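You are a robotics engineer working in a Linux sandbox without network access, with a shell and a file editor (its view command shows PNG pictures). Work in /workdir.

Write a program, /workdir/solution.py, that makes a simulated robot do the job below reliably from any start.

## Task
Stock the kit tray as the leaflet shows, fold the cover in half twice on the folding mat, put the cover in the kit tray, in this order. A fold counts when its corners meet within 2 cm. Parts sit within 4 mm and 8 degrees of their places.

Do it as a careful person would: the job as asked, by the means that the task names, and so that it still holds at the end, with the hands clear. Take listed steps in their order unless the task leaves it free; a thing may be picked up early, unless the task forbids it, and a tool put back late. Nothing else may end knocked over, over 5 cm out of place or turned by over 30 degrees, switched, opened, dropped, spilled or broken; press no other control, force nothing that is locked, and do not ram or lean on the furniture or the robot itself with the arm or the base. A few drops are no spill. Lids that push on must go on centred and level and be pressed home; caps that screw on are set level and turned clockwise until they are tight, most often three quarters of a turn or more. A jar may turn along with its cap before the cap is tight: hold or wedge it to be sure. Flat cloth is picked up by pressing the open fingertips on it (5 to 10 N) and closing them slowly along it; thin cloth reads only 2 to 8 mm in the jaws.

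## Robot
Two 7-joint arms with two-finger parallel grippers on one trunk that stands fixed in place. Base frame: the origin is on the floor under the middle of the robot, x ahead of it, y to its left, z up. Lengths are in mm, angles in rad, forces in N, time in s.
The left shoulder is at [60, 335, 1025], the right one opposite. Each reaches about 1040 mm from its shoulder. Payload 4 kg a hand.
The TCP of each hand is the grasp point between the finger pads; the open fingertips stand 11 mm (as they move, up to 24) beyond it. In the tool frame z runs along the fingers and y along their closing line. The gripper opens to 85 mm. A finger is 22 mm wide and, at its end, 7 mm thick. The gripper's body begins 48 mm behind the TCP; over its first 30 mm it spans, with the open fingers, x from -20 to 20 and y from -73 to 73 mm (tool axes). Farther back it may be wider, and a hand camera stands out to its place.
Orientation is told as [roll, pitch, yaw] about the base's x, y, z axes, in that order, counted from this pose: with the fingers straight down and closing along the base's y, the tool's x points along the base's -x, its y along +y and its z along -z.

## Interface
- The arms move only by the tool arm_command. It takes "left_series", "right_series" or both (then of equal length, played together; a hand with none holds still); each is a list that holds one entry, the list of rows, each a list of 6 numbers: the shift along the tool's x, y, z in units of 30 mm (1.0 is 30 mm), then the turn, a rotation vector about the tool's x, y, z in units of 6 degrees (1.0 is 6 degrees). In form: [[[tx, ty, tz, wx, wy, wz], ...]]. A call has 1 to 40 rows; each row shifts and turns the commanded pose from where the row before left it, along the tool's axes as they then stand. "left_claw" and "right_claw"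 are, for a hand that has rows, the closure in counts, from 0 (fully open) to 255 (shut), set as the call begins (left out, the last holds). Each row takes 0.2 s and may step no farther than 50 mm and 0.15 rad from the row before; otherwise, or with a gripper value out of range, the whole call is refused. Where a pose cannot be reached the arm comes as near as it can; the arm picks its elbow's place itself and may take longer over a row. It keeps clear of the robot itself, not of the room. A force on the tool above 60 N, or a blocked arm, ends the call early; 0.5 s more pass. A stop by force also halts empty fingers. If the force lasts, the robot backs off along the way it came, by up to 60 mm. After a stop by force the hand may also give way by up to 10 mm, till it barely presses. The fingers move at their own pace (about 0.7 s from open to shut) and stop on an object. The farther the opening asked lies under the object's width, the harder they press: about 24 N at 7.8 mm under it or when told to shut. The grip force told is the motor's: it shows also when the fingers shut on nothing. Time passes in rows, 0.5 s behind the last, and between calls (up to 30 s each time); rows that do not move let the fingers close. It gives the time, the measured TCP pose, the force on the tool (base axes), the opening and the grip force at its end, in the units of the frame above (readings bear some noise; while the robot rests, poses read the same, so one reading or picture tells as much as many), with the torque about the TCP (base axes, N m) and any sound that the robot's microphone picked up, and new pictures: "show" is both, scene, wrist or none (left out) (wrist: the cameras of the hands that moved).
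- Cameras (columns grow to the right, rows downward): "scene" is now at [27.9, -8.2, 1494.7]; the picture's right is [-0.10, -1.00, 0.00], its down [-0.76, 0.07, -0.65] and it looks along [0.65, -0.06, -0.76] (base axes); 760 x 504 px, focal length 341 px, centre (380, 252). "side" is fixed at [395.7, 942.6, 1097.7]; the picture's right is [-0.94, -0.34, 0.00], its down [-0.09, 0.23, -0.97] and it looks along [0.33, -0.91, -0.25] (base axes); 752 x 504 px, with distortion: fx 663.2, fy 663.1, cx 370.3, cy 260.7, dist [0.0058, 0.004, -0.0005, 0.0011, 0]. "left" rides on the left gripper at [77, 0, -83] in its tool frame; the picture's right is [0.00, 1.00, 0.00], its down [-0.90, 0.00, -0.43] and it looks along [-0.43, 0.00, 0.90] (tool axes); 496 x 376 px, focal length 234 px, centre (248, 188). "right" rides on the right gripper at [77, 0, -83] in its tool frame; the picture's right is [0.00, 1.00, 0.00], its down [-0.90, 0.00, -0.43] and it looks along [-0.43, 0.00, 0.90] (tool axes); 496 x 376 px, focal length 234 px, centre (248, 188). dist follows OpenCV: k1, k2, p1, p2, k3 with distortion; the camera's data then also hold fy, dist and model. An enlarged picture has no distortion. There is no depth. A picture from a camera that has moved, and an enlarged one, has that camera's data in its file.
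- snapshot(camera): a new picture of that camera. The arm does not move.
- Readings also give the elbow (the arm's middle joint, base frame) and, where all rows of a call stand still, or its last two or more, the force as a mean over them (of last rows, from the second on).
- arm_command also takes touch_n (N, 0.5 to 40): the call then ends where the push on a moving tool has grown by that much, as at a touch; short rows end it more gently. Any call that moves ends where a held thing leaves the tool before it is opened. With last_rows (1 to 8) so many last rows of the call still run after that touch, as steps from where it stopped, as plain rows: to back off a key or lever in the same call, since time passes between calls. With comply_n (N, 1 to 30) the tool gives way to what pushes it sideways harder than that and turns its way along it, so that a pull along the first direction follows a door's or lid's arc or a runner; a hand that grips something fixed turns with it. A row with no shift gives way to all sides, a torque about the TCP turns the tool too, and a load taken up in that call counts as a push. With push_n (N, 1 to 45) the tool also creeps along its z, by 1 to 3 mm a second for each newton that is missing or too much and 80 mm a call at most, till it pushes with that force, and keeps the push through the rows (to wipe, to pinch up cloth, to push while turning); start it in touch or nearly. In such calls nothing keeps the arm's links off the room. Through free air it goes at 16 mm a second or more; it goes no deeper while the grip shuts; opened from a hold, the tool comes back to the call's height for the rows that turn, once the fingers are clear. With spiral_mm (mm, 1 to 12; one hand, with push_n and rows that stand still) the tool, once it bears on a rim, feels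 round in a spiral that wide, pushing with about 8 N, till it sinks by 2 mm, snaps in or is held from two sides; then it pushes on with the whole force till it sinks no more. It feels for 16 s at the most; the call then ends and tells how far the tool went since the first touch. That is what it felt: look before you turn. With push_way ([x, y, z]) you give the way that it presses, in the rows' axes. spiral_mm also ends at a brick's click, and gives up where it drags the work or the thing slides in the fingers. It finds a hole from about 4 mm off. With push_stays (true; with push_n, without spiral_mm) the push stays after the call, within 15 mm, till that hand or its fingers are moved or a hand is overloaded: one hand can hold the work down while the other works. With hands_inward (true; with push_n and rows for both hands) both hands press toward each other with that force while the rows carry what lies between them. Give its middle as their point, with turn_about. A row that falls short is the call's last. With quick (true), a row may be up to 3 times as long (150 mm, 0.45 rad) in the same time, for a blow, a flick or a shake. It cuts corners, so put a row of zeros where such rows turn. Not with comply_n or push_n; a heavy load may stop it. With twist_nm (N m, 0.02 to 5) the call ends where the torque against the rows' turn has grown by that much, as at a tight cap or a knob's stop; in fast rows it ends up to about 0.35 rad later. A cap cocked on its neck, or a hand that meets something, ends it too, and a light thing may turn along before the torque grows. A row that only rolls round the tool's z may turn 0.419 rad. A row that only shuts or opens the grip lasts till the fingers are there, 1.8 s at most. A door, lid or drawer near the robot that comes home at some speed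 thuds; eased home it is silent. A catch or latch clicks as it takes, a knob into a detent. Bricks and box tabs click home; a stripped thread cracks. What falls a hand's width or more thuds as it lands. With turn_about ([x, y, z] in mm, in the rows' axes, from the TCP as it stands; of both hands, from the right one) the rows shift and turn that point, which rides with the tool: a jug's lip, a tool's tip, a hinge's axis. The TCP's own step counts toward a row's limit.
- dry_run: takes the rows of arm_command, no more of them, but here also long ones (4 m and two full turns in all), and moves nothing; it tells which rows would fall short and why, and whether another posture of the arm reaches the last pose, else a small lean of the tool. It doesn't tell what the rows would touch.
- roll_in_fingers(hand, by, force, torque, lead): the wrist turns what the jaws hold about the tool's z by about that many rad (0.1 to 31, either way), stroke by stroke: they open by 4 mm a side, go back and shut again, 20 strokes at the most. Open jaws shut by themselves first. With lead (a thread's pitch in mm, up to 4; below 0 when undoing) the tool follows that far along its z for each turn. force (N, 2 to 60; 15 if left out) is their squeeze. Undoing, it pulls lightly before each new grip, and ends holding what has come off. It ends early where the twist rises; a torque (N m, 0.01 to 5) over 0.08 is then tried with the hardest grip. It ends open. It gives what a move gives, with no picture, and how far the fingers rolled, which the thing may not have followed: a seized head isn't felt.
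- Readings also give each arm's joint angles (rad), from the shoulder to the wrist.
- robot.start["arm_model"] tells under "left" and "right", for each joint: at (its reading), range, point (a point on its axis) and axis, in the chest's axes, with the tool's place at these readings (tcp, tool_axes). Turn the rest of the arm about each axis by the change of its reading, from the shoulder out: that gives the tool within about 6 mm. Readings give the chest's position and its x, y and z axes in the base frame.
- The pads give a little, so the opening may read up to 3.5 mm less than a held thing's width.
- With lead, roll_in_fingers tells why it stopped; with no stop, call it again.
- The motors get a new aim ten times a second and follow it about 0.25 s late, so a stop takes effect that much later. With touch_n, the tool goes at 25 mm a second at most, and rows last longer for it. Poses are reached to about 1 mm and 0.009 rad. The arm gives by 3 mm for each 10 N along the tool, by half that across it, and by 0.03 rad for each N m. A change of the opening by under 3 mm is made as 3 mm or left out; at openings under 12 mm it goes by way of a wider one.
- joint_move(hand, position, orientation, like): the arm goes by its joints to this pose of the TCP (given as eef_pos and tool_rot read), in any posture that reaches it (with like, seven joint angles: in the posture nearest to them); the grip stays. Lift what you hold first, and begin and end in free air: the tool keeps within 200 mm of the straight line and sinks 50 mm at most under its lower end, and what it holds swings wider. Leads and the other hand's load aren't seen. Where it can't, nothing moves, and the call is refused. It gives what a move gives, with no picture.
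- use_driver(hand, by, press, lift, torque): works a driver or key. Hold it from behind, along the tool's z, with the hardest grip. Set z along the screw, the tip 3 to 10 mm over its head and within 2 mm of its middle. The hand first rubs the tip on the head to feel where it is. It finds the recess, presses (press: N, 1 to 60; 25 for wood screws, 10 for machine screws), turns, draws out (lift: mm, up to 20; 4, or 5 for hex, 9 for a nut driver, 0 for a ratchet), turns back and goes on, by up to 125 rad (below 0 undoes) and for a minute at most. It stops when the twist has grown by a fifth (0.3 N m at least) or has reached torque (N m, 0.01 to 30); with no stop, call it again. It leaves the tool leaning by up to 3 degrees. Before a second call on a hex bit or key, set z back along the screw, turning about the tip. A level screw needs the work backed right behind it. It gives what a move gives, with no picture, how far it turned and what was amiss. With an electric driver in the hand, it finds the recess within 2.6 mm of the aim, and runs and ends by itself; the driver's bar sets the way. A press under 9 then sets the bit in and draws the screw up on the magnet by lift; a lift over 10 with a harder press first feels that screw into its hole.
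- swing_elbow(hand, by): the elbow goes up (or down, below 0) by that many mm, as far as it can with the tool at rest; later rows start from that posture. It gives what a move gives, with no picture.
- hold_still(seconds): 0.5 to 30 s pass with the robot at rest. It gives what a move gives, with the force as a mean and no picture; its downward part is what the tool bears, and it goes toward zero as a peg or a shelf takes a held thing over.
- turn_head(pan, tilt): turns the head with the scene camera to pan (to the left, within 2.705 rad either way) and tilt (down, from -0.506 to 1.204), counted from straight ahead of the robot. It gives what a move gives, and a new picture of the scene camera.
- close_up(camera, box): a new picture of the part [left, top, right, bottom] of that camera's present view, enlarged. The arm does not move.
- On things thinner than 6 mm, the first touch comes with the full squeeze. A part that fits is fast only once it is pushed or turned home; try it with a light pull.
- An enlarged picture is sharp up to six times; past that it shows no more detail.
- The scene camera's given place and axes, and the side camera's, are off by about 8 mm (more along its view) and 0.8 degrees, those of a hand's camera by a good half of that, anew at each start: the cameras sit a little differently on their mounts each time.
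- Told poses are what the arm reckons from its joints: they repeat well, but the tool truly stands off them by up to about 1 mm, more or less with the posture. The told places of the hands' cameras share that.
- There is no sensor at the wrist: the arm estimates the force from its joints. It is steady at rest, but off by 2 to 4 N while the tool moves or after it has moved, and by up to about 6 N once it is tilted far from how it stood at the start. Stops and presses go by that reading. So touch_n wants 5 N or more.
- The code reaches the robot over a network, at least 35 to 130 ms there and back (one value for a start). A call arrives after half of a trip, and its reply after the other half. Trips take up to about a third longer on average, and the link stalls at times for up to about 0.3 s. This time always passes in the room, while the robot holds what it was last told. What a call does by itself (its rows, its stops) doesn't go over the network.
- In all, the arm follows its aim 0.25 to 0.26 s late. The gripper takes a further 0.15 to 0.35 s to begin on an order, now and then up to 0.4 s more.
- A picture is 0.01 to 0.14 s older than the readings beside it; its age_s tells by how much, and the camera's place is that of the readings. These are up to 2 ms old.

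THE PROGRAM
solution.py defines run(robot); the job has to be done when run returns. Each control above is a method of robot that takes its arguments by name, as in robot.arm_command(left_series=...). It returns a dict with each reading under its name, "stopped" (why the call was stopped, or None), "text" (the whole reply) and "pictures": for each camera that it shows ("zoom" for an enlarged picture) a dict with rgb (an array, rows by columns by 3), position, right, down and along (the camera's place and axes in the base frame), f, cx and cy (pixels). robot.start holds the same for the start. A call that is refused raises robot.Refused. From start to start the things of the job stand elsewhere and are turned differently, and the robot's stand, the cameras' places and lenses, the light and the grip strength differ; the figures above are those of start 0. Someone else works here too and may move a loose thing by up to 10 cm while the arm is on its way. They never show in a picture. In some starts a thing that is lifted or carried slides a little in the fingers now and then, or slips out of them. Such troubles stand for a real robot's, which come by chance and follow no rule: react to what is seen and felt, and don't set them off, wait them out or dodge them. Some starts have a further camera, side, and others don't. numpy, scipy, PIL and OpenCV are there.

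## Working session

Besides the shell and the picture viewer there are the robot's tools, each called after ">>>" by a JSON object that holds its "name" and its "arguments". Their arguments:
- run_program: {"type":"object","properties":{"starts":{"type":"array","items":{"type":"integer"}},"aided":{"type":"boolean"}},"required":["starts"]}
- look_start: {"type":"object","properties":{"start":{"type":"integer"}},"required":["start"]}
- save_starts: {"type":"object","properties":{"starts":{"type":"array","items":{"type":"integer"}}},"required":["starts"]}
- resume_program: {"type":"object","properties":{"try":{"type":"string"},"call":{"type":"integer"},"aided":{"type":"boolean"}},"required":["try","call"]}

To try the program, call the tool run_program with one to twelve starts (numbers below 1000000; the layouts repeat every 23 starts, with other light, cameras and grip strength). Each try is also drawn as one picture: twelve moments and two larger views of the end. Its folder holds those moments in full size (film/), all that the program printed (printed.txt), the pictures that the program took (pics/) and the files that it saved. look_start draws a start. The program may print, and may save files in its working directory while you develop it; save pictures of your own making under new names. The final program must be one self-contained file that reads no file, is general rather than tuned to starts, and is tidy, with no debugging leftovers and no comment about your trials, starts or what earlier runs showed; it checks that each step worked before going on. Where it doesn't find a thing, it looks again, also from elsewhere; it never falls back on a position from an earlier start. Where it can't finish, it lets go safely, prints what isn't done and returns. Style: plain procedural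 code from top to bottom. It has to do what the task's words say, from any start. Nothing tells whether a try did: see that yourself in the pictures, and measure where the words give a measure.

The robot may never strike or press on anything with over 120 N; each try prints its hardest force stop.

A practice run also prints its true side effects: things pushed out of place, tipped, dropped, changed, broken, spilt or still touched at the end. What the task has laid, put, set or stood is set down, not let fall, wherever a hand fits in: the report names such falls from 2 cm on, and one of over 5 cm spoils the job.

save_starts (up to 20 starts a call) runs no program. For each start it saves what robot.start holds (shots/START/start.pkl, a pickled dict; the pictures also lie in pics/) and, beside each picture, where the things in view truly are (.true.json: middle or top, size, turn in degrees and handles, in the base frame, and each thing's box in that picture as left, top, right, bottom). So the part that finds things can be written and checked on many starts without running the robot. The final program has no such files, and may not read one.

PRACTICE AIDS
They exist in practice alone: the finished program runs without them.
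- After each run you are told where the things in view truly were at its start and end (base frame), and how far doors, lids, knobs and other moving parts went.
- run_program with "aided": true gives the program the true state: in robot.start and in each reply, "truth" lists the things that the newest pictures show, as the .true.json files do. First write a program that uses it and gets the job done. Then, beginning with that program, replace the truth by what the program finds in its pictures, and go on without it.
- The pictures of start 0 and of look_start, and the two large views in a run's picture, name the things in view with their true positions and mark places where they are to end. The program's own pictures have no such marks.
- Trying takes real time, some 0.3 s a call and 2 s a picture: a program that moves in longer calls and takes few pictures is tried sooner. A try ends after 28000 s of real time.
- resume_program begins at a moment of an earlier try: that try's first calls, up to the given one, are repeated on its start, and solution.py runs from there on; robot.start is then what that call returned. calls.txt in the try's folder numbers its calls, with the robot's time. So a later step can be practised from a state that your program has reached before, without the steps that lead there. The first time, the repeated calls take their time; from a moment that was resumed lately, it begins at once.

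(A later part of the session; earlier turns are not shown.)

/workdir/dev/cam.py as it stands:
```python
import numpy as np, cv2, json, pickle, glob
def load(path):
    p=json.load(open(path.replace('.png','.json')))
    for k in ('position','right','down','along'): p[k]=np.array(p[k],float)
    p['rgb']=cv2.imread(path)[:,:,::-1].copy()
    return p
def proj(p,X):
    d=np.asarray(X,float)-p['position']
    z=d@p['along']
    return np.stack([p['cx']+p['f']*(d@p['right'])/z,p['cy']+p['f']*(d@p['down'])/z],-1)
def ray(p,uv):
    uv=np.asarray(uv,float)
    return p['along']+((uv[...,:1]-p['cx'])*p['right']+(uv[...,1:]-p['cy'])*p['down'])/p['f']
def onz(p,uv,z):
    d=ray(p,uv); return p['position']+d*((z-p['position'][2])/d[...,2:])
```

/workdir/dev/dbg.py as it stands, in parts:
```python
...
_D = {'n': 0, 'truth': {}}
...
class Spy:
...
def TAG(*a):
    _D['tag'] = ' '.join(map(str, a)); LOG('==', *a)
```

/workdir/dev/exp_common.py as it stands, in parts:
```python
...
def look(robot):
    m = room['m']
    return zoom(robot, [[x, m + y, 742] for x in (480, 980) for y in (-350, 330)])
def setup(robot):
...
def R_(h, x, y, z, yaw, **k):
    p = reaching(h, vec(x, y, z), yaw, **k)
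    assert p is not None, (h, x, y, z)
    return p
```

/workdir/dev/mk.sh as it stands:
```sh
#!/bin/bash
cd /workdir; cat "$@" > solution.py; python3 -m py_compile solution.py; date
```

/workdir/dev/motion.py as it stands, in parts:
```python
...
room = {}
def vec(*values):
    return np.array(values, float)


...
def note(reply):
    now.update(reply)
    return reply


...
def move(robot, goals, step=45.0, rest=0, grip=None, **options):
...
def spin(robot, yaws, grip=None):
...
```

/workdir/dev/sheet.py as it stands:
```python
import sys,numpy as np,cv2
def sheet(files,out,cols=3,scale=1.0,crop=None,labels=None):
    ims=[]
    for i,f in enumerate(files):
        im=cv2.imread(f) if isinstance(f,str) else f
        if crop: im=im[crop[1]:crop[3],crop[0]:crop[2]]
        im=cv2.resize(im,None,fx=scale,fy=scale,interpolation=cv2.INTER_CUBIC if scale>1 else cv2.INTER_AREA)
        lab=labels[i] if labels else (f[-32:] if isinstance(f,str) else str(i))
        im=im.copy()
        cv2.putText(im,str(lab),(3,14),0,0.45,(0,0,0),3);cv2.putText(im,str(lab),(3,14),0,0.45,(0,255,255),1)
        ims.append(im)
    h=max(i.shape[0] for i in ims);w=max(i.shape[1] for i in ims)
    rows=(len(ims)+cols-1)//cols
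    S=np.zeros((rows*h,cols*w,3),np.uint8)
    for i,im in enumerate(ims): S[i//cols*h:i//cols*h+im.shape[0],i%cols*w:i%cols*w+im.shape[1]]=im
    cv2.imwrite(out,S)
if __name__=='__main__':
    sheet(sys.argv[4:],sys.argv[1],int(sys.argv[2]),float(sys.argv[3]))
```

View /workdir/view/a.png

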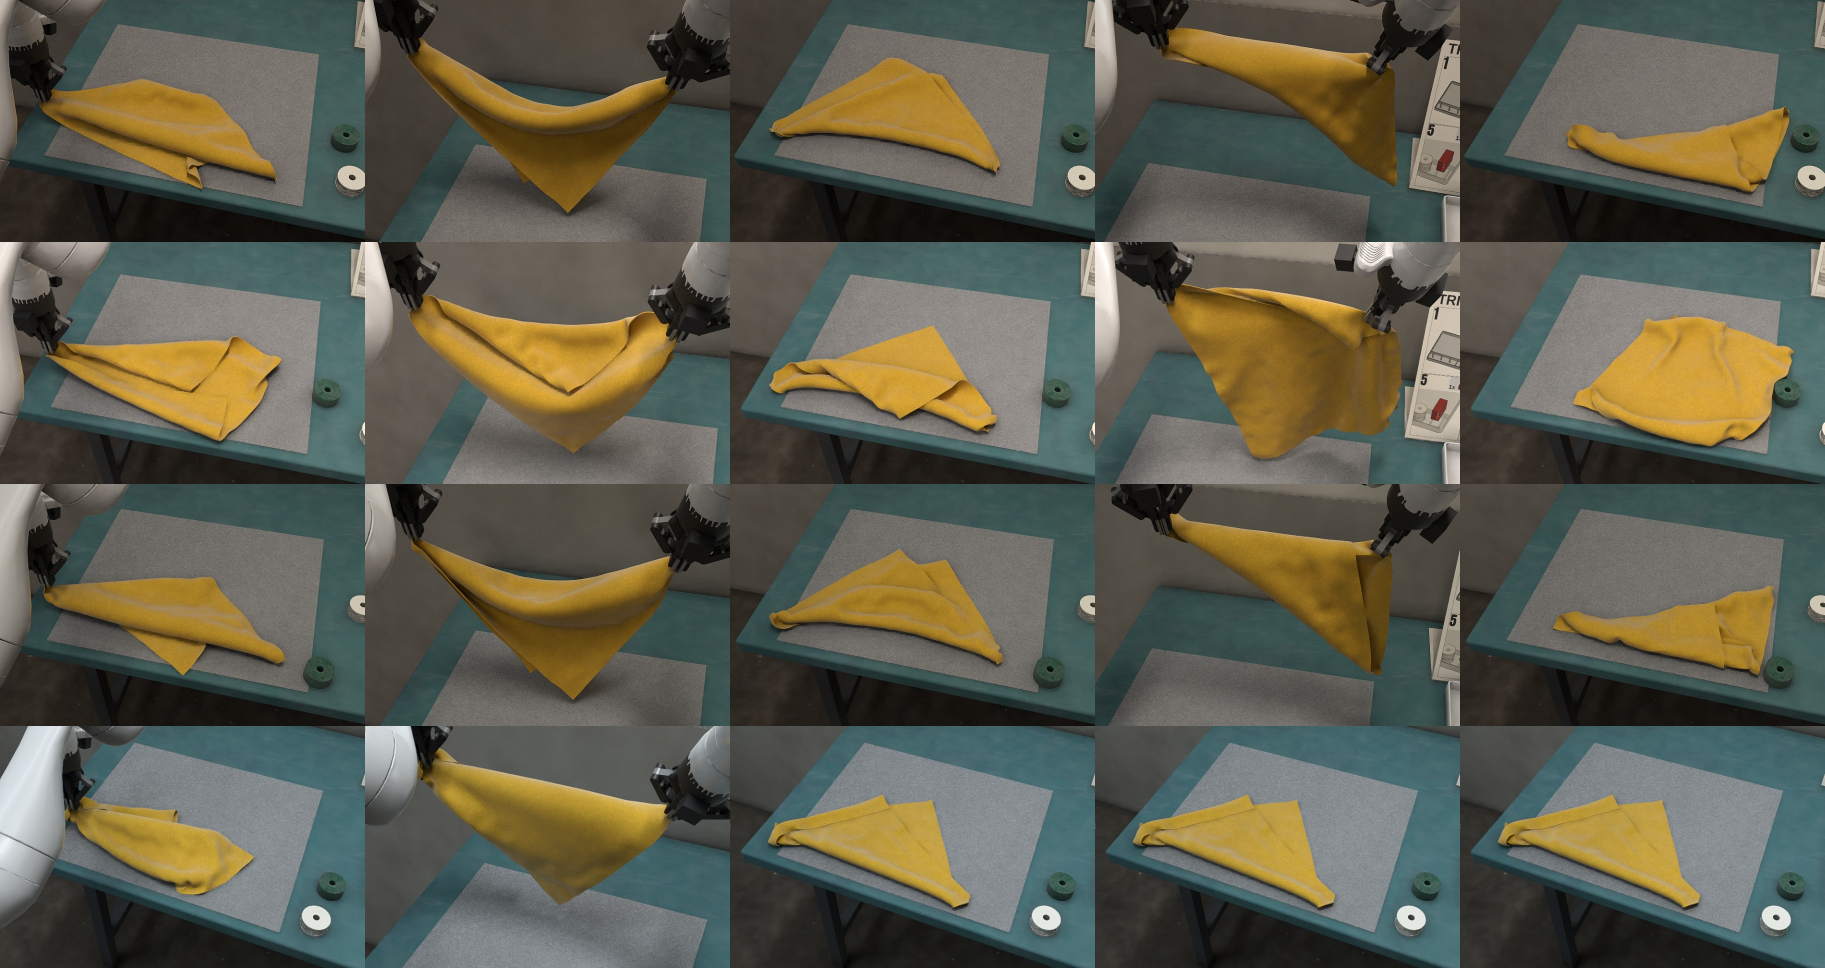

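```bash
cd /workdir
python3 - <<'E'
import sys; sys.path.insert(0,'dev')
from cam import *
np.set_printoptions(precision=1,suppress=True)
p=load('runs/003_start0/pics/010_zoom.png'); q=load('runs/003_start0/pics/003_zoom.png')
print('pegtops',onz(p,[[190,150],[305,152],[422,151]],790)); print(onz(q,[[243,342],[369,331],[493,323]],790))
print('pegfeet',onz(q,[[236,395],[358,386],[480,377]],744))
for z in (765,770,775):
  print(z,'rim',onz(q,[[103,63],[523,39],[694,388],[186,428]],z).ravel())
  print(z,'rim',onz(p,[[29,85],[467,84]],z).ravel(),'div',onz(p,[[50,205],[447,203]],z).ravel())
for z in (755,760,765): print(z,'ribs',onz(p,[[66,95],[73,198],[117,95],[122,198]],z).ravel(), onz(q,[[549,308],[587,392],[612,304],[651,387]],z).ravel())
E
cat > dev/exp3.py <<'E'


def run(robot):
    robot = Spy(robot); setup(robot); m = room['m']
    T = [t for t in _D['all'] or []]
    room['scene'] = note(robot.turn_head(pan=float(np.arctan2(m - 270, 690)), tilt=0.85))['pictures']['scene']
    T = list(_D['all'])
    TAG('cal')
    spin(robot, {'left': np.pi / 2, 'right': -np.pi / 2})
    move(robot, {'left': R_('left', 660, m + 60, 1000, np.pi / 2), 'right': R_('right', 560, m - 480, 1020, -np.pi / 2)}, show='wrist')
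    spin(robot, {'left': np.pi, 'right': -np.pi})
    move(robot, {'left': R_('left', 620, m + 80, 1000, np.pi, least=0.35), 'right': R_('right', 600, m - 330, 980, -np.pi, least=0.2)}, show='wrist')
    move(robot, {'left': vec(430, 600, 1000, np.pi, 0, 0), 'right': R_('right', 620, m - 300, 950, -1.5 * np.pi)}, show='wrist')
    TAG('survey')
    move(robot, {'right': vec(600, m - 540, 1020, -np.pi, 0.35, 0)}, show='wrist')
    look(robot)
    TAG('pegs')
    move(robot, {'right': vec(620, m - 530, 900, -np.pi, 0.2, 0)}, show='wrist')
    robot.close_up(camera='right', box=[80, 60, 416, 260])
    for t in T:
        if t['name'] in ('thread spool', 'webbing coil', 'piping reel', 'tack box') and t['centre'][1] > m - 760:
            TAG('hover', t['name'])
            x, y, z = t['centre']
            move(robot, {'right': R_('right', x, y, 870, -np.pi)}, show='wrist')
E
dev/mk.sh dev/motion.py dev/dbg.py dev/exp_common.py dev/exp3.py
```

```text
pegtops [[ 654.9 -382.7  790. ]
 [ 656.2 -312.5  790. ]
 [ 655.6 -241.3  790. ]]
[[ 663.6 -234.   790. ]
 [ 665.  -306.2  790. ]
 [ 664.2 -377.3  790. ]]
pegfeet [[ 664.3 -236.   744. ]
 [ 664.2 -308.1  744. ]
 [ 664.1 -380.8  744. ]]
765 rim [ 948.4 -201.1  765.   946.3 -491.6  765.   626.4 -488.2  765.   625.3
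 -197.1  765. ]
765 rim [ 614.7 -490.6  765.   614.5 -204.3  765. ] div [ 695.5 -484.5  765.   694.2 -209.6  765. ]
770 rim [ 942.1 -199.7  770.   940.  -488.3  770.   622.3 -485.   770.   621.2
 -195.8  770. ]
770 rim [ 615.  -487.8  770.   614.8 -207.1  770. ] div [ 694.3 -481.9  770.   693.  -212.3  770. ]
775 rim [ 935.8 -198.4  775.   933.7 -484.9  775.   618.2 -481.7  775.   617.1
 -194.5  775. ]
775 rim [ 615.3 -485.1  775.   615.1 -209.9  775. ] div [ 693.  -479.3  775.   691.8 -214.9  775. ]
755 ribs [ 620.7 -471.4  755.   692.8 -472.7  755.   620.8 -436.6  755.   692.8
 -437.5  755. ] [ 704.6 -432.6  755.   637.6 -432.8  755.   704.2 -471.2  755.   637.8
 -470.6  755. ]
760 ribs [ 620.9 -469.1  760.   691.7 -470.4  760.   621.  -434.9  760.   691.7
 -435.9  760. ] [ 700.  -429.8  760.   633.5 -429.9  760.   699.6 -468.1  760.   633.6
 -467.5  760. ]
765 ribs [ 621.1 -466.9  765.   690.5 -468.1  765.   621.2 -433.3  765.   690.6
 -434.2  765. ] [ 695.5 -426.9  765.   629.4 -427.1  765.   695.  -465.   765.   629.5
 -464.3  765. ]
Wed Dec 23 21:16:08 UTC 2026
```

>>> {"name": "run_program", "arguments": {"starts": [0,1,6,9,11,13,14,16,18,22], "aided": true}}

```text
start 0: the program ran to its end; ended at 30 s after 17 calls; force stops 0; side effects: none; picture: runs/007_start0/film.png
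truly, at the start (base frame, mm): thread spool middle [547.0, -353.0, 773.0], turned 141.0 degrees; webbing coil middle [675.0, -124.0, 752.0], turned -157.0 degrees; piping reel middle [575.0, -138.0, 752.0], turned -118.0 degrees; webbing coil middle [545.0, -474.0, 752.0], turned -28.0 degrees; piping reel middle [551.0, -230.0, 752.0], turned 92.0 degrees; tack box middle [592.0, -597.0, 762.0], turned 103.0 degrees; cover middle [692.0, 199.0, 764.0], its own corners [[776.0, 234.0, 743.0], [728.0, 108.0, 743.0], [747.0, 175.0, 790.0], [626.0, 341.0, 748.0]], 23% lying open; kit tray top [818.0, -348.0, 744.0], turned -90.0 degrees; kit tray middle [778.0, -348.0, 765.0], turned -90.0 degrees
truly, at the end (base frame, mm): thread spool middle [547.0, -353.0, 773.0], turned 141.0 degrees; webbing coil middle [675.0, -124.0, 752.0], turned -157.0 degrees; piping reel middle [575.0, -138.0, 752.0], turned -118.0 degrees; webbing coil middle [545.0, -474.0, 752.0], turned -28.0 degrees; piping reel middle [551.0, -230.0, 752.0], turned 92.0 degrees; tack box middle [592.0, -597.0, 762.0], turned 103.0 degrees; cover middle [692.0, 199.0, 764.0], its own corners [[776.0, 234.0, 743.0], [728.0, 108.0, 743.0], [747.0, 175.0, 790.0], [626.0, 341.0, 748.0]], 23% lying open; kit tray top [818.0, -348.0, 744.0], turned -90.0 degrees; kit tray middle [778.0, -348.0, 765.0], turned -90.0 degrees

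start 1: the program ran to its end; ended at 26 s after 17 calls; force stops 0; side effects: none; picture: runs/007_start1/film.png
truly, at the start (base frame, mm): thread spool middle [567.0, -433.0, 773.0], turned 112.0 degrees; webbing coil middle [657.0, -196.0, 752.0], turned 8.0 degrees; piping reel middle [560.0, -214.0, 752.0], turned -111.0 degrees; webbing coil middle [526.0, -599.0, 752.0], turned 162.0 degrees; piping reel middle [558.0, -349.0, 752.0], turned 47.0 degrees; tack box middle [632.0, -630.0, 762.0], turned 128.0 degrees; cover middle [684.0, 142.0, 766.0], its own corners [[754.0, 195.0, 743.0], [732.0, 60.0, 743.0], [674.0, 114.0, 801.0], [604.0, 206.0, 743.0]], 20% lying open; kit tray top [818.0, -398.0, 744.0], turned -90.0 degrees; kit tray middle [778.0, -398.0, 765.0], turned -90.0 degrees
truly, at the end (base frame, mm): thread spool middle [567.0, -433.0, 773.0], turned 112.0 degrees; webbing coil middle [657.0, -196.0, 752.0], turned 8.0 degrees; piping reel middle [560.0, -214.0, 752.0], turned -111.0 degrees; webbing coil middle [526.0, -599.0, 752.0], turned 162.0 degrees; piping reel middle [558.0, -349.0, 752.0], turned 47.0 degrees; tack box middle [632.0, -630.0, 762.0], turned 128.0 degrees; cover middle [684.0, 142.0, 766.0], its own corners [[754.0, 195.0, 743.0], [732.0, 60.0, 743.0], [674.0, 114.0, 801.0], [604.0, 206.0, 743.0]], 20% lying open; kit tray top [818.0, -398.0, 744.0], turned -90.0 degrees; kit tray middle [778.0, -398.0, 765.0], turned -90.0 degrees

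start 6: the program ran to its end; ended at 32 s after 18 calls; force stops 0; side effects: none; picture: runs/007_start6/film.png
truly, at the start (base frame, mm): thread spool middle [571.0, -280.0, 773.0], turned 165.0 degrees; webbing coil middle [546.0, -72.0, 754.0], turned 170.0 degrees; piping reel middle [564.0, -202.0, 752.0], turned 96.0 degrees; webbing coil middle [565.0, -393.0, 752.0], turned -99.0 degrees; piping reel middle [719.0, -145.0, 752.0], turned 79.0 degrees; tack box middle [615.0, -622.0, 762.0], turned 85.0 degrees; cover middle [666.0, 175.0, 764.0], its own corners [[763.0, 180.0, 743.0], [676.0, 77.0, 743.0], [688.0, 103.0, 776.0], [675.0, 334.0, 743.0]], 24% lying open; folding mat top [718.0, 192.0, 742.0], turned -90.0 degrees; kit tray top [818.0, -348.0, 744.0], turned -90.0 degrees; kit tray middle [778.0, -348.0, 765.0], turned -90.0 degrees
truly, at the end (base frame, mm): thread spool middle [571.0, -280.0, 773.0], turned 165.0 degrees; webbing coil middle [546.0, -72.0, 754.0], turned 170.0 degrees; piping reel middle [564.0, -202.0, 752.0], turned 96.0 degrees; webbing coil middle [565.0, -393.0, 752.0], turned -99.0 degrees; piping reel middle [719.0, -145.0, 752.0], turned 79.0 degrees; tack box middle [615.0, -622.0, 762.0], turned 85.0 degrees; cover middle [666.0, 175.0, 764.0], its own corners [[763.0, 180.0, 743.0], [676.0, 77.0, 743.0], [688.0, 103.0, 776.0], [675.0, 334.0, 743.0]], 24% lying open; folding mat top [718.0, 192.0, 742.0], turned -90.0 degrees; kit tray top [818.0, -348.0, 744.0], turned -90.0 degrees; kit tray middle [778.0, -348.0, 765.0], turned -90.0 degrees; leaflet middle [1062.0, -384.0, 873.0], turned -88.0 degrees

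start 9: the program ran to its end; ended at 30 s after 17 calls; force stops 0; side effects: none; picture: runs/007_start9/film.png
truly, at the start (base frame, mm): thread spool middle [617.0, -517.0, 773.0], turned -146.0 degrees; webbing coil middle [641.0, -26.0, 752.0], turned 90.0 degrees; piping reel middle [550.0, -13.0, 752.0], turned -76.0 degrees; webbing coil middle [538.0, -298.0, 752.0], turned 94.0 degrees; piping reel middle [573.0, -184.0, 752.0], turned -177.0 degrees; tack box middle [629.0, -442.0, 762.0], turned -70.0 degrees; cover middle [704.0, 271.0, 765.0], its own corners [[793.0, 312.0, 743.0], [772.0, 178.0, 743.0], [733.0, 254.0, 792.0], [623.0, 354.0, 743.0]], 23% lying open; folding mat top [718.0, 292.0, 742.0], turned -90.0 degrees; kit tray top [818.0, -248.0, 744.0], turned -90.0 degrees; kit tray middle [778.0, -248.0, 765.0], turned -90.0 degrees
truly, at the end (base frame, mm): thread spool middle [617.0, -517.0, 773.0], turned -146.0 degrees; webbing coil middle [641.0, -26.0, 752.0], turned 90.0 degrees; piping reel middle [550.0, -13.0, 752.0], turned -76.0 degrees; webbing coil middle [538.0, -298.0, 752.0], turned 94.0 degrees; piping reel middle [573.0, -184.0, 752.0], turned -177.0 degrees; tack box middle [629.0, -442.0, 762.0], turned -70.0 degrees; cover middle [704.0, 271.0, 765.0], its own corners [[793.0, 312.0, 743.0], [772.0, 178.0, 743.0], [733.0, 254.0, 792.0], [623.0, 354.0, 743.0]], 23% lying open; folding mat top [718.0, 292.0, 742.0], turned -90.0 degrees; kit tray top [818.0, -248.0, 744.0], turned -90.0 degrees; kit tray middle [778.0, -248.0, 765.0], turned -90.0 degrees

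start 11: the program ran to its end; ended at 33 s after 18 calls; force stops 0; side effects: none; picture: runs/007_start11/film.png
truly, at the start (base frame, mm): thread spool middle [510.0, -126.0, 773.0], turned -164.0 degrees; webbing coil middle [669.0, -123.0, 752.0], turned 0.0 degrees; piping reel middle [588.0, -147.0, 752.0], turned -96.0 degrees; webbing coil middle [564.0, -449.0, 752.0], turned 155.0 degrees; piping reel middle [559.0, -267.0, 752.0], turned -110.0 degrees; tack box middle [578.0, -564.0, 762.0], turned -10.0 degrees; cover middle [675.0, 274.0, 764.0], its own corners [[758.0, 306.0, 743.0], [704.0, 183.0, 743.0], [708.0, 241.0, 784.0], [574.0, 354.0, 743.0]], 23% lying open; folding mat top [718.0, 192.0, 742.0], turned -90.0 degrees; kit tray top [818.0, -348.0, 744.0], turned -90.0 degrees; kit tray middle [778.0, -348.0, 765.0], turned -90.0 degrees
truly, at the end (base frame, mm): thread spool middle [510.0, -126.0, 773.0], turned -164.0 degrees; webbing coil middle [669.0, -123.0, 752.0], turned 0.0 degrees; piping reel middle [588.0, -147.0, 752.0], turned -96.0 degrees; webbing coil middle [564.0, -449.0, 752.0], turned 155.0 degrees; piping reel middle [559.0, -267.0, 752.0], turned -110.0 degrees; tack box middle [578.0, -564.0, 762.0], turned -10.0 degrees; cover middle [675.0, 274.0, 764.0], its own corners [[758.0, 306.0, 743.0], [704.0, 183.0, 743.0], [708.0, 241.0, 784.0], [574.0, 354.0, 743.0]], 23% lying open; kit tray top [818.0, -348.0, 744.0], turned -90.0 degrees; kit tray middle [778.0, -348.0, 765.0], turned -90.0 degrees

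start 13: the program crashed; ended at 8 s after 8 calls; force stops 0; side effects: none; picture: runs/007_start13/film.png
truly, at the start (base frame, mm): thread spool middle [628.0, -588.0, 773.0], turned -25.0 degrees; webbing coil middle [688.0, -87.0, 752.0], turned -101.0 degrees; piping reel middle [612.0, -156.0, 752.0], turned -15.0 degrees; webbing coil middle [551.0, -501.0, 752.0], turned 123.0 degrees; piping reel middle [531.0, -313.0, 752.0], turned 7.0 degrees; tack box middle [526.0, -604.0, 762.0], turned -178.0 degrees; cover middle [708.0, 252.0, 769.0], its own corners [[805.0, 252.0, 743.0], [704.0, 158.0, 743.0], [751.0, 161.0, 759.0], [677.0, 367.0, 745.0]], 21% lying open; kit tray top [818.0, -348.0, 744.0], turned -90.0 degrees; kit tray middle [778.0, -348.0, 765.0], turned -90.0 degrees
truly, at the end (base frame, mm): thread spool middle [628.0, -588.0, 773.0], turned -25.0 degrees; webbing coil middle [688.0, -87.0, 752.0], turned -101.0 degrees; piping reel middle [612.0, -156.0, 752.0], turned -15.0 degrees; webbing coil middle [551.0, -501.0, 752.0], turned 123.0 degrees; piping reel middle [531.0, -313.0, 752.0], turned 7.0 degrees; tack box middle [526.0, -604.0, 762.0], turned -178.0 degrees; cover middle [708.0, 252.0, 769.0], its own corners [[805.0, 252.0, 743.0], [704.0, 158.0, 743.0], [751.0, 161.0, 759.0], [677.0, 367.0, 745.0]], 21% lying open; kit tray top [818.0, -348.0, 744.0], turned -90.0 degrees; kit tray middle [778.0, -348.0, 765.0], turned -90.0 degrees
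Traceback (most recent call last):
  File "solution.py", line 300, in run
    move(robot, {'left': R_('left', 660, m + 60, 1000, np.pi / 2), 'right': R_('right', 560, m - 480, 1020, -np.pi / 2)}, show='wrist')
    ~~~~^^^^^^^^^^^^^^^^^^^^^^^^^^^^^^^^^^^^^^^^^^^^^^^^^^^^^^^^^^^^^^^^^^^^^^^^^^^^^^^^^^^^^^^^^^^^^^^^^^^^^^^^^^^^^^^^^^^^^^^^^^^^^^^
  File "solution.py", line 175, in move
    reply = note(robot.arm_command(**series, **options))
                 ~~~~~~~~~~~~~~~~~^^^^^^^^^^^^^^^^^^^^^
  File "solution.py", line 213, in call
    r = getattr(s._r, name)(**kw)
Refused: row 1 steps farther than a row can; nothing moved

start 14: the program ran to its end; ended at 25 s after 17 calls; force stops 0; side effects: none; picture: runs/007_start14/film.png
truly, at the start (base frame, mm): thread spool middle [564.0, -101.0, 773.0], turned -171.0 degrees; webbing coil middle [639.0, -123.0, 752.0], turned 11.0 degrees; piping reel middle [550.0, -199.0, 752.0], turned -66.0 degrees; webbing coil middle [698.0, -579.0, 752.0], turned -136.0 degrees; piping reel middle [553.0, -346.0, 752.0], turned 123.0 degrees; tack box middle [560.0, -459.0, 762.0], turned 141.0 degrees; cover middle [690.0, 195.0, 764.0], its own corners [[771.0, 226.0, 743.0], [741.0, 99.0, 743.0], [706.0, 175.0, 789.0], [620.0, 250.0, 743.0]], 21% lying open; kit tray top [818.0, -348.0, 744.0], turned -90.0 degrees; kit tray middle [778.0, -348.0, 765.0], turned -90.0 degrees
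truly, at the end (base frame, mm): thread spool middle [564.0, -101.0, 773.0], turned -171.0 degrees; webbing coil middle [639.0, -123.0, 752.0], turned 11.0 degrees; piping reel middle [550.0, -199.0, 752.0], turned -66.0 degrees; webbing coil middle [698.0, -579.0, 752.0], turned -136.0 degrees; piping reel middle [553.0, -346.0, 752.0], turned 123.0 degrees; tack box middle [560.0, -459.0, 762.0], turned 141.0 degrees; cover middle [690.0, 195.0, 764.0], its own corners [[771.0, 226.0, 743.0], [741.0, 99.0, 743.0], [706.0, 175.0, 789.0], [620.0, 250.0, 743.0]], 21% lying open; kit tray top [818.0, -348.0, 744.0], turned -90.0 degrees; kit tray middle [778.0, -348.0, 765.0], turned -90.0 degrees

start 16: the program crashed; ended at 12 s after 12 calls; force stops 0; side effects: none; picture: runs/007_start16/film.png
truly, at the start (base frame, mm): thread spool middle [566.0, -448.0, 773.0], turned 49.0 degrees; webbing coil middle [543.0, -212.0, 752.0], turned -106.0 degrees; piping reel middle [752.0, -212.0, 752.0], turned 132.0 degrees; webbing coil middle [565.0, -528.0, 752.0], turned 67.0 degrees; piping reel middle [558.0, -320.0, 752.0], turned 136.0 degrees; tack box middle [570.0, -678.0, 762.0], turned -79.0 degrees; cover middle [656.0, 75.0, 763.0], its own corners [[756.0, 109.0, 744.0], [692.0, -17.0, 743.0], [668.0, 51.0, 795.0], [538.0, 203.0, 743.0]], 29% lying open; kit tray top [818.0, -448.0, 744.0], turned -90.0 degrees; kit tray middle [778.0, -448.0, 765.0], turned -90.0 degrees
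truly, at the end (base frame, mm): thread spool middle [566.0, -448.0, 773.0], turned 49.0 degrees; webbing coil middle [543.0, -212.0, 752.0], turned -106.0 degrees; piping reel middle [752.0, -212.0, 752.0], turned 132.0 degrees; webbing coil middle [565.0, -528.0, 752.0], turned 67.0 degrees; piping reel middle [558.0, -320.0, 752.0], turned 136.0 degrees; tack box middle [570.0, -678.0, 762.0], turned -79.0 degrees; cover middle [656.0, 75.0, 763.0], its own corners [[756.0, 109.0, 744.0], [692.0, -17.0, 743.0], [668.0, 51.0, 795.0], [538.0, 203.0, 743.0]], 29% lying open; folding mat top [718.0, 92.0, 742.0], turned -90.0 degrees; kit tray top [818.0, -448.0, 744.0], turned -90.0 degrees; kit tray middle [778.0, -448.0, 765.0], turned -90.0 degrees
Traceback (most recent call last):
  File "solution.py", line 300, in run
    move(robot, {'left': R_('left', 660, m + 60, 1000, np.pi / 2), 'right': R_('right', 560, m - 480, 1020, -np.pi / 2)}, show='wrist')
    ~~~~^^^^^^^^^^^^^^^^^^^^^^^^^^^^^^^^^^^^^^^^^^^^^^^^^^^^^^^^^^^^^^^^^^^^^^^^^^^^^^^^^^^^^^^^^^^^^^^^^^^^^^^^^^^^^^^^^^^^^^^^^^^^^^^
  File "solution.py", line 175, in move
    reply = note(robot.arm_command(**series, **options))
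                 ~~~~~~~~~~~~~~~~~^^^^^^^^^^^^^^^^^^^^^
  File "solution.py", line 213, in call
    r = getattr(s._r, name)(**kw)
Refused: row 1 steps farther than a row can; nothing moved

start 18: the program crashed; ended at 8 s after 8 calls; force stops 0; side effects: none; picture: runs/007_start18/film.png
truly, at the start (base frame, mm): thread spool middle [522.0, -617.0, 773.0], turned -85.0 degrees; webbing coil middle [572.0, -318.0, 752.0], turned 177.0 degrees; piping reel middle [636.0, -146.0, 752.0], turned 65.0 degrees; webbing coil middle [539.0, -418.0, 752.0], turned -95.0 degrees; piping reel middle [552.0, -188.0, 752.0], turned -133.0 degrees; tack box middle [583.0, -569.0, 762.0], turned 6.0 degrees; cover middle [710.0, 241.0, 763.0], its own corners [[789.0, 286.0, 743.0], [768.0, 154.0, 743.0], [721.0, 215.0, 794.0], [613.0, 304.0, 743.0]], 22% lying open; folding mat top [718.0, 192.0, 742.0], turned -90.0 degrees; kit tray top [818.0, -348.0, 744.0], turned -90.0 degrees; kit tray middle [778.0, -348.0, 765.0], turned -90.0 degrees
truly, at the end (base frame, mm): thread spool middle [522.0, -617.0, 773.0], turned -85.0 degrees; webbing coil middle [572.0, -318.0, 752.0], turned 177.0 degrees; piping reel middle [636.0, -146.0, 752.0], turned 65.0 degrees; webbing coil middle [539.0, -418.0, 752.0], turned -95.0 degrees; piping reel middle [552.0, -188.0, 752.0], turned -133.0 degrees; tack box middle [583.0, -569.0, 762.0], turned 6.0 degrees; cover middle [710.0, 241.0, 763.0], its own corners [[789.0, 286.0, 743.0], [768.0, 154.0, 743.0], [721.0, 215.0, 794.0], [613.0, 304.0, 743.0]], 22% lying open; folding mat top [718.0, 192.0, 742.0], turned -90.0 degrees; kit tray top [818.0, -348.0, 744.0], turned -90.0 degrees; kit tray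 middle [778.0, -348.0, 765.0], turned -90.0 degrees
Traceback (most recent call last):
  File "solution.py", line 300, in run
    move(robot, {'left': R_('left', 660, m + 60, 1000, np.pi / 2), 'right': R_('right', 560, m - 480, 1020, -np.pi / 2)}, show='wrist')
    ~~~~^^^^^^^^^^^^^^^^^^^^^^^^^^^^^^^^^^^^^^^^^^^^^^^^^^^^^^^^^^^^^^^^^^^^^^^^^^^^^^^^^^^^^^^^^^^^^^^^^^^^^^^^^^^^^^^^^^^^^^^^^^^^^^^
  File "solution.py", line 175, in move
    reply = note(robot.arm_command(**series, **options))
                 ~~~~~~~~~~~~~~~~~^^^^^^^^^^^^^^^^^^^^^
  File "solution.py", line 213, in call
    r = getattr(s._r, name)(**kw)
Refused: row 1 steps farther than a row can; nothing moved

start 22: the program ran to its end; ended at 29 s after 18 calls; force stops 0; side effects: none; picture: runs/007_start22/film.png
truly, at the start (base frame, mm): thread spool middle [567.0, -275.0, 773.0], turned 21.0 degrees; webbing coil middle [551.0, -33.0, 752.0], turned 70.0 degrees; piping reel middle [665.0, -86.0, 752.0], turned -61.0 degrees; webbing coil middle [634.0, -544.0, 752.0], turned 144.0 degrees; piping reel middle [546.0, -157.0, 752.0], turned -21.0 degrees; tack box middle [566.0, -438.0, 762.0], turned 15.0 degrees; cover middle [696.0, 297.0, 763.0], its own corners [[796.0, 290.0, 743.0], [695.0, 198.0, 743.0], [711.0, 261.0, 785.0], [674.0, 392.0, 743.0]], 27% lying open; folding mat top [718.0, 242.0, 742.0], turned -90.0 degrees; kit tray top [818.0, -298.0, 744.0], turned -90.0 degrees; kit tray middle [778.0, -298.0, 765.0], turned -90.0 degrees
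truly, at the end (base frame, mm): thread spool middle [567.0, -275.0, 773.0], turned 21.0 degrees; webbing coil middle [551.0, -33.0, 752.0], turned 70.0 degrees; piping reel middle [665.0, -86.0, 752.0], turned -61.0 degrees; webbing coil middle [634.0, -544.0, 752.0], turned 144.0 degrees; piping reel middle [546.0, -157.0, 752.0], turned -21.0 degrees; tack box middle [566.0, -438.0, 762.0], turned 15.0 degrees; cover middle [696.0, 297.0, 763.0], its own corners [[796.0, 290.0, 743.0], [695.0, 198.0, 743.0], [711.0, 261.0, 785.0], [674.0, 392.0, 743.0]], 27% lying open; folding mat top [718.0, 242.0, 742.0], turned -90.0 degrees; kit tray top [818.0, -298.0, 744.0], turned -90.0 degrees; kit tray middle [778.0, -298.0, 765.0], turned -90.0 degrees
```

```bash
cd /workdir; cut -c1-220 runs/007_start13/log.txt | grep -v cover | tail -9; grep -h '!' runs/007_*/log.txt | cut -c1-150 | sort | uniq -c | sort -rn | head; python3 - <<'E'
import sys,glob; sys.path.insert(0,'dev')
from sheet import sheet
f=sorted(glob.glob('runs/007_start11/pics/*_left.png'))[:3]+sorted(glob.glob('runs/007_start11/pics/*_right.png'))[:5]+sorted(glob.glob('runs/007_start11/pics/*_zoom.png'))[1:]+sorted(glob.glob('runs/007_start11/pics/*_right.png'))[6:9]
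sheet(f,'view/a.png',4,0.85,labels=['']*20)
E
```

```text
== cal
#4 4.9 arm_c 4 |l [451.0, 89.7, 1047.8] r[0.0, 0.0, 1.18] F[3.1, 1.9, -0.4] w85.3 e206 |r [482.6, -389.4, 1075.3] r[-0.0, -0.01, -1.06] F[-0.9, -3.7, 0.5] w85.3 e-133
   ! right hand out of reach, approached as far as the arm can: row 3 (row 3: joint 6, 7 at its end (1 is at the shoulder); short by 1.0 mm and 0.122 rad)
#5 5.8 swing hand=right by=300 |r [482.6, -389.4, 1075.5] r[0.0, -0.0, -1.06] F[-0.9, -3.4, 0.7] w85.3 e-134
   ! right hand out of reach, approached as far as the arm can: row 1
#6 6.6 arm_c 1 show=wrist |l [485.7, 117.0, 1039.3] r[0.0, 0.0, 1.24] F[0.6, 0.0, 0.2] w85.3 e202 |r [483.5, -388.6, 1074.4] r[0.0, -0.0, -1.06] F[-2.0, -1.7, -0.4] w85.3 e-132
   ! right hand out of reach, approached as far as the arm can: row 1 (row 1: joint 6, 7 at its end (1 is at the shoulder); short by 22.0 mm and 0.087 rad)
#7 7.6 swing hand=right by=300 |r [483.5, -388.6, 1074.5] r[0.0, -0.0, -1.06] F[-1.8, -1.7, -0.5] w85.3 e-132
   ! right hand out of reach, approached as far as the arm can: row 1
     10    ! right hand out of reach, approached as far as the arm can: row 1
      1    ! right hand out of reach, approached as far as the arm can: row 4 (row 4: joint 6, 7 at its end (1 is at the shoulder); short by 1.0 mm and 0.262 
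      1    ! right hand out of reach, approached as far as the arm can: row 3 (row 3: joint 6, 7 at its end (1 is at the shoulder); short by 1.0 mm and 0.14 r
      1    ! right hand out of reach, approached as far as the arm can: row 3 (row 3: joint 6, 7 at its end (1 is at the shoulder); short by 1.0 mm and 0.122 
      1    ! right hand out of reach, approached as far as the arm can: row 1 (row 1: joint 6, 7 at its end (1 is at the shoulder); short by 47.0 mm and 0.105
      1    ! right hand out of reach, approached as far as the arm can: row 1 (row 1: joint 6, 7 at its end (1 is at the shoulder); short by 32.0 mm and 0.07 
      1    ! right hand out of reach, approached as far as the arm can: row 1 (row 1: joint 6, 7 at its end (1 is at the shoulder); short by 22.0 mm and 0.087
      1    ! right hand out of reach, approached as far as the arm can: row 1 (row 1: joint 6, 7 at its end (1 is at the shoulder); short by 19.0 mm and 0.105
      1    ! right hand out of reach, approached as far as the arm can: row 1 (row 1: joint 6, 7 at its end (1 is at the shoulder); short by 16.0 mm and 0.035
```

View /workdir/view/a.png

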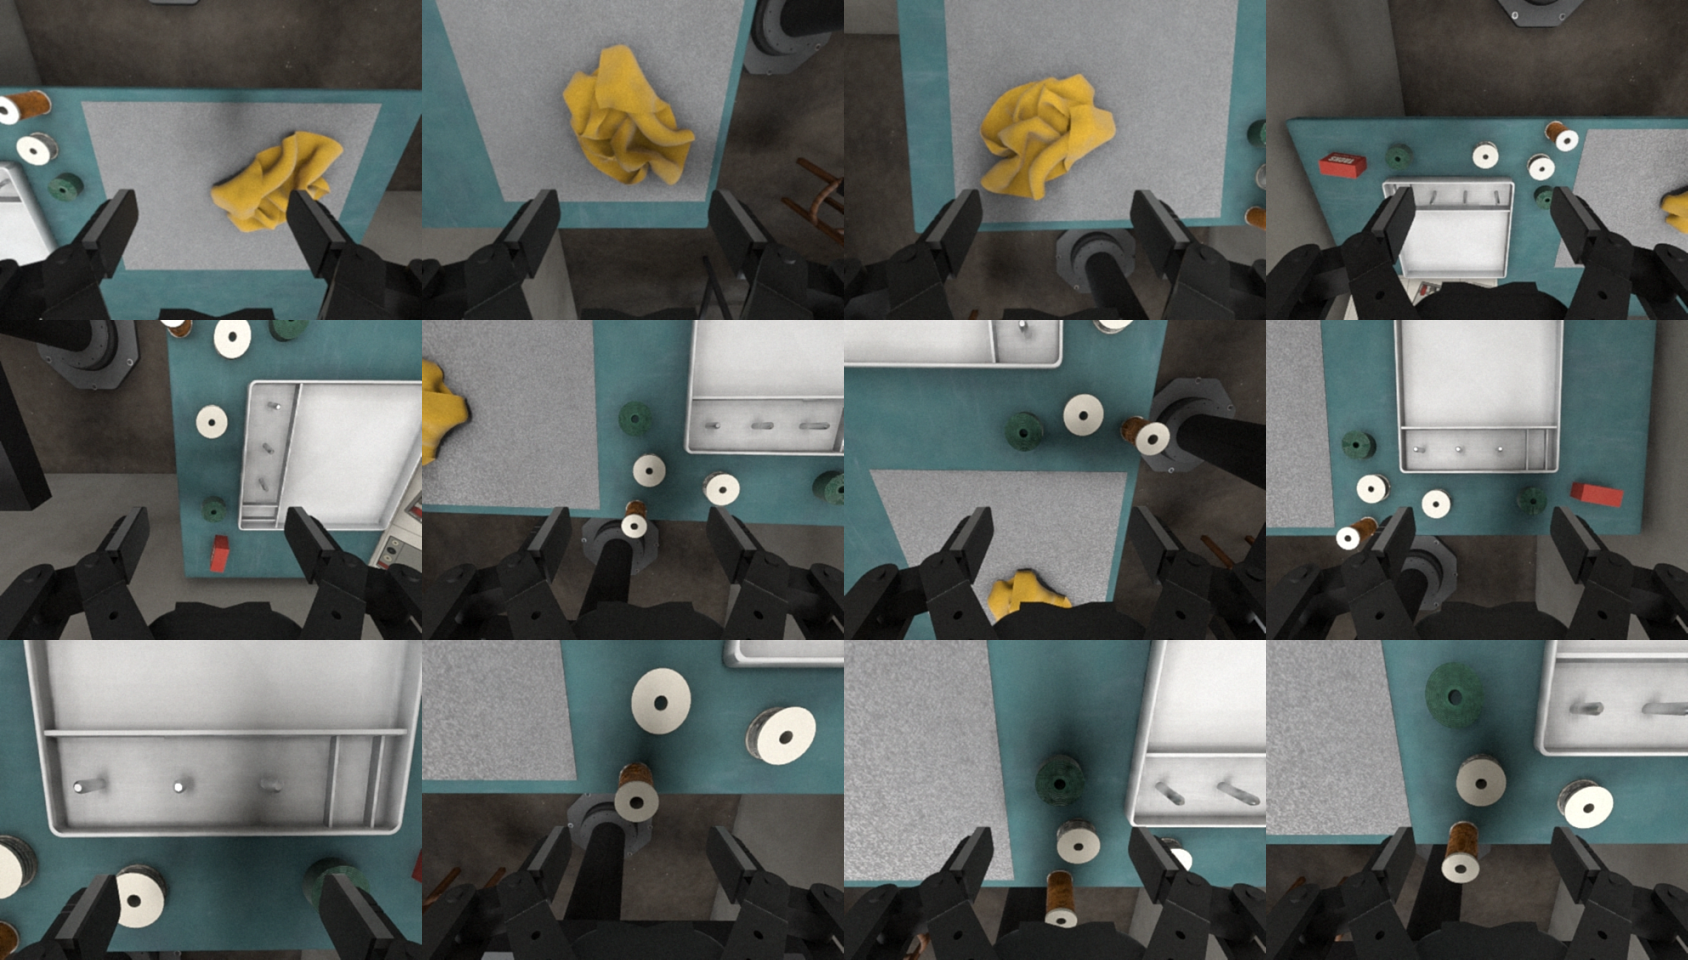

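```bash
cd /workdir; python3 - <<'E'
import pickle
for i in (0,1,7,13,16,18,21):
    d=pickle.load(open(f'shots/{i}/start.pkl','rb'))
    print(i,d['right_joint angles'],d['left_joint angles'])
import numpy as np
A=np.array([pickle.load(open(f'shots/{i}/start.pkl','rb'))['left_joint angles'] for i in range(25)]);print(A.min(0),A.max(0))
import json
for l in open('runs/007_start0/calls.jsonl'):
    j=json.loads(l); print(j['n'],j['tag'],j['now']['right_joint angles'],j['now']['right_eef_pos'])
E
```

```text
0 [-0.803, 0.644, -1.524, 1.583, 0.646, 1.532, 2.405] [-0.045, 0.284, -0.634, 1.457, 0.168, 1.456, 2.552]
1 [-0.726, 0.853, -1.543, 1.508, 0.855, 1.59, 2.361] [0.435, 0.485, -0.288, 1.417, 0.14, 1.258, 2.409]
7 [-0.649, 0.534, -1.321, 1.428, 0.517, 1.569, 2.506] [0.246, 0.377, -0.431, 1.372, 0.157, 1.426, 2.471]
13 [0.567, 0.386, 1.052, 1.456, -0.333, 1.489, -2.658] [0.3, 0.394, -0.375, 1.389, 0.145, 1.384, 2.464]
16 [0.428, 0.333, 0.935, 1.634, -0.276, 1.316, -2.59] [0.424, 0.344, -0.45, 1.534, 0.154, 1.299, 2.25]
18 [0.522, 0.454, 0.925, 1.522, -0.367, 1.347, -2.705] [0.129, 0.559, -0.503, 1.251, 0.262, 1.395, 2.529]
21 [-0.374, 0.318, -1.012, 1.525, 0.271, 1.447, 2.491] [0.01, 0.522, -0.583, 1.335, 0.284, 1.365, 2.552]
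[-0.225  0.25  -0.852  1.251  0.131  1.253  2.25 ] [ 0.435  0.576 -0.288  1.534  0.408  1.482  2.639]
1 None [-0.803, 0.644, -1.524, 1.583, 0.646, 1.532, 2.405] [453.0, -301.3, 1047.4]
2 None [-0.803, 0.644, -1.524, 1.583, 0.646, 1.532, 2.405] [453.0, -301.3, 1047.4]
3 None [-0.803, 0.644, -1.524, 1.583, 0.646, 1.532, 2.405] [453.0, -301.3, 1047.4]
5 cal [-0.101, 0.504, -0.304, 1.297, 0.143, 1.361, 1.381] [560.4, -287.3, 1020.3]
7 cal [0.853, 0.658, 0.927, 1.388, -0.613, 1.176, 0.108] [599.6, -137.0, 979.9]
8 cal [0.817, 0.962, 1.168, 1.038, -0.855, 1.581, -1.468] [619.3, -107.9, 950.5]
9 survey [0.604, 0.443, 0.956, 1.613, -0.541, 0.965, 0.492] [600.4, -347.8, 1020.1]
10 survey [0.604, 0.443, 0.956, 1.613, -0.541, 0.965, 0.492] [600.4, -347.8, 1020.1]
11 pegs [0.48, 0.705, 0.841, 1.573, -0.682, 0.949, 0.555] [621.0, -338.1, 899.8]
12 pegs [0.48, 0.705, 0.841, 1.573, -0.682, 0.949, 0.555] [621.0, -338.1, 899.8]
13 hover thread spool [0.466, 0.721, 0.855, 1.653, -0.616, 1.056, 0.581] [546.2, -352.7, 870.1]
14 hover webbing coil [0.604, 1.049, 0.817, 0.892, -0.689, 1.422, 0.003] [676.2, -125.0, 869.9]
15 hover piping reel [0.799, 0.845, 0.845, 1.403, -0.649, 1.183, 0.12] [574.8, -136.9, 868.6]
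16 hover webbing coil [0.194, 0.752, 0.831, 1.571, -0.606, 1.093, 0.789] [546.1, -473.4, 871.2]
17 hover piping reel [0.695, 0.742, 0.843, 1.606, -0.614, 1.073, 0.325] [549.5, -231.8, 869.6]
```

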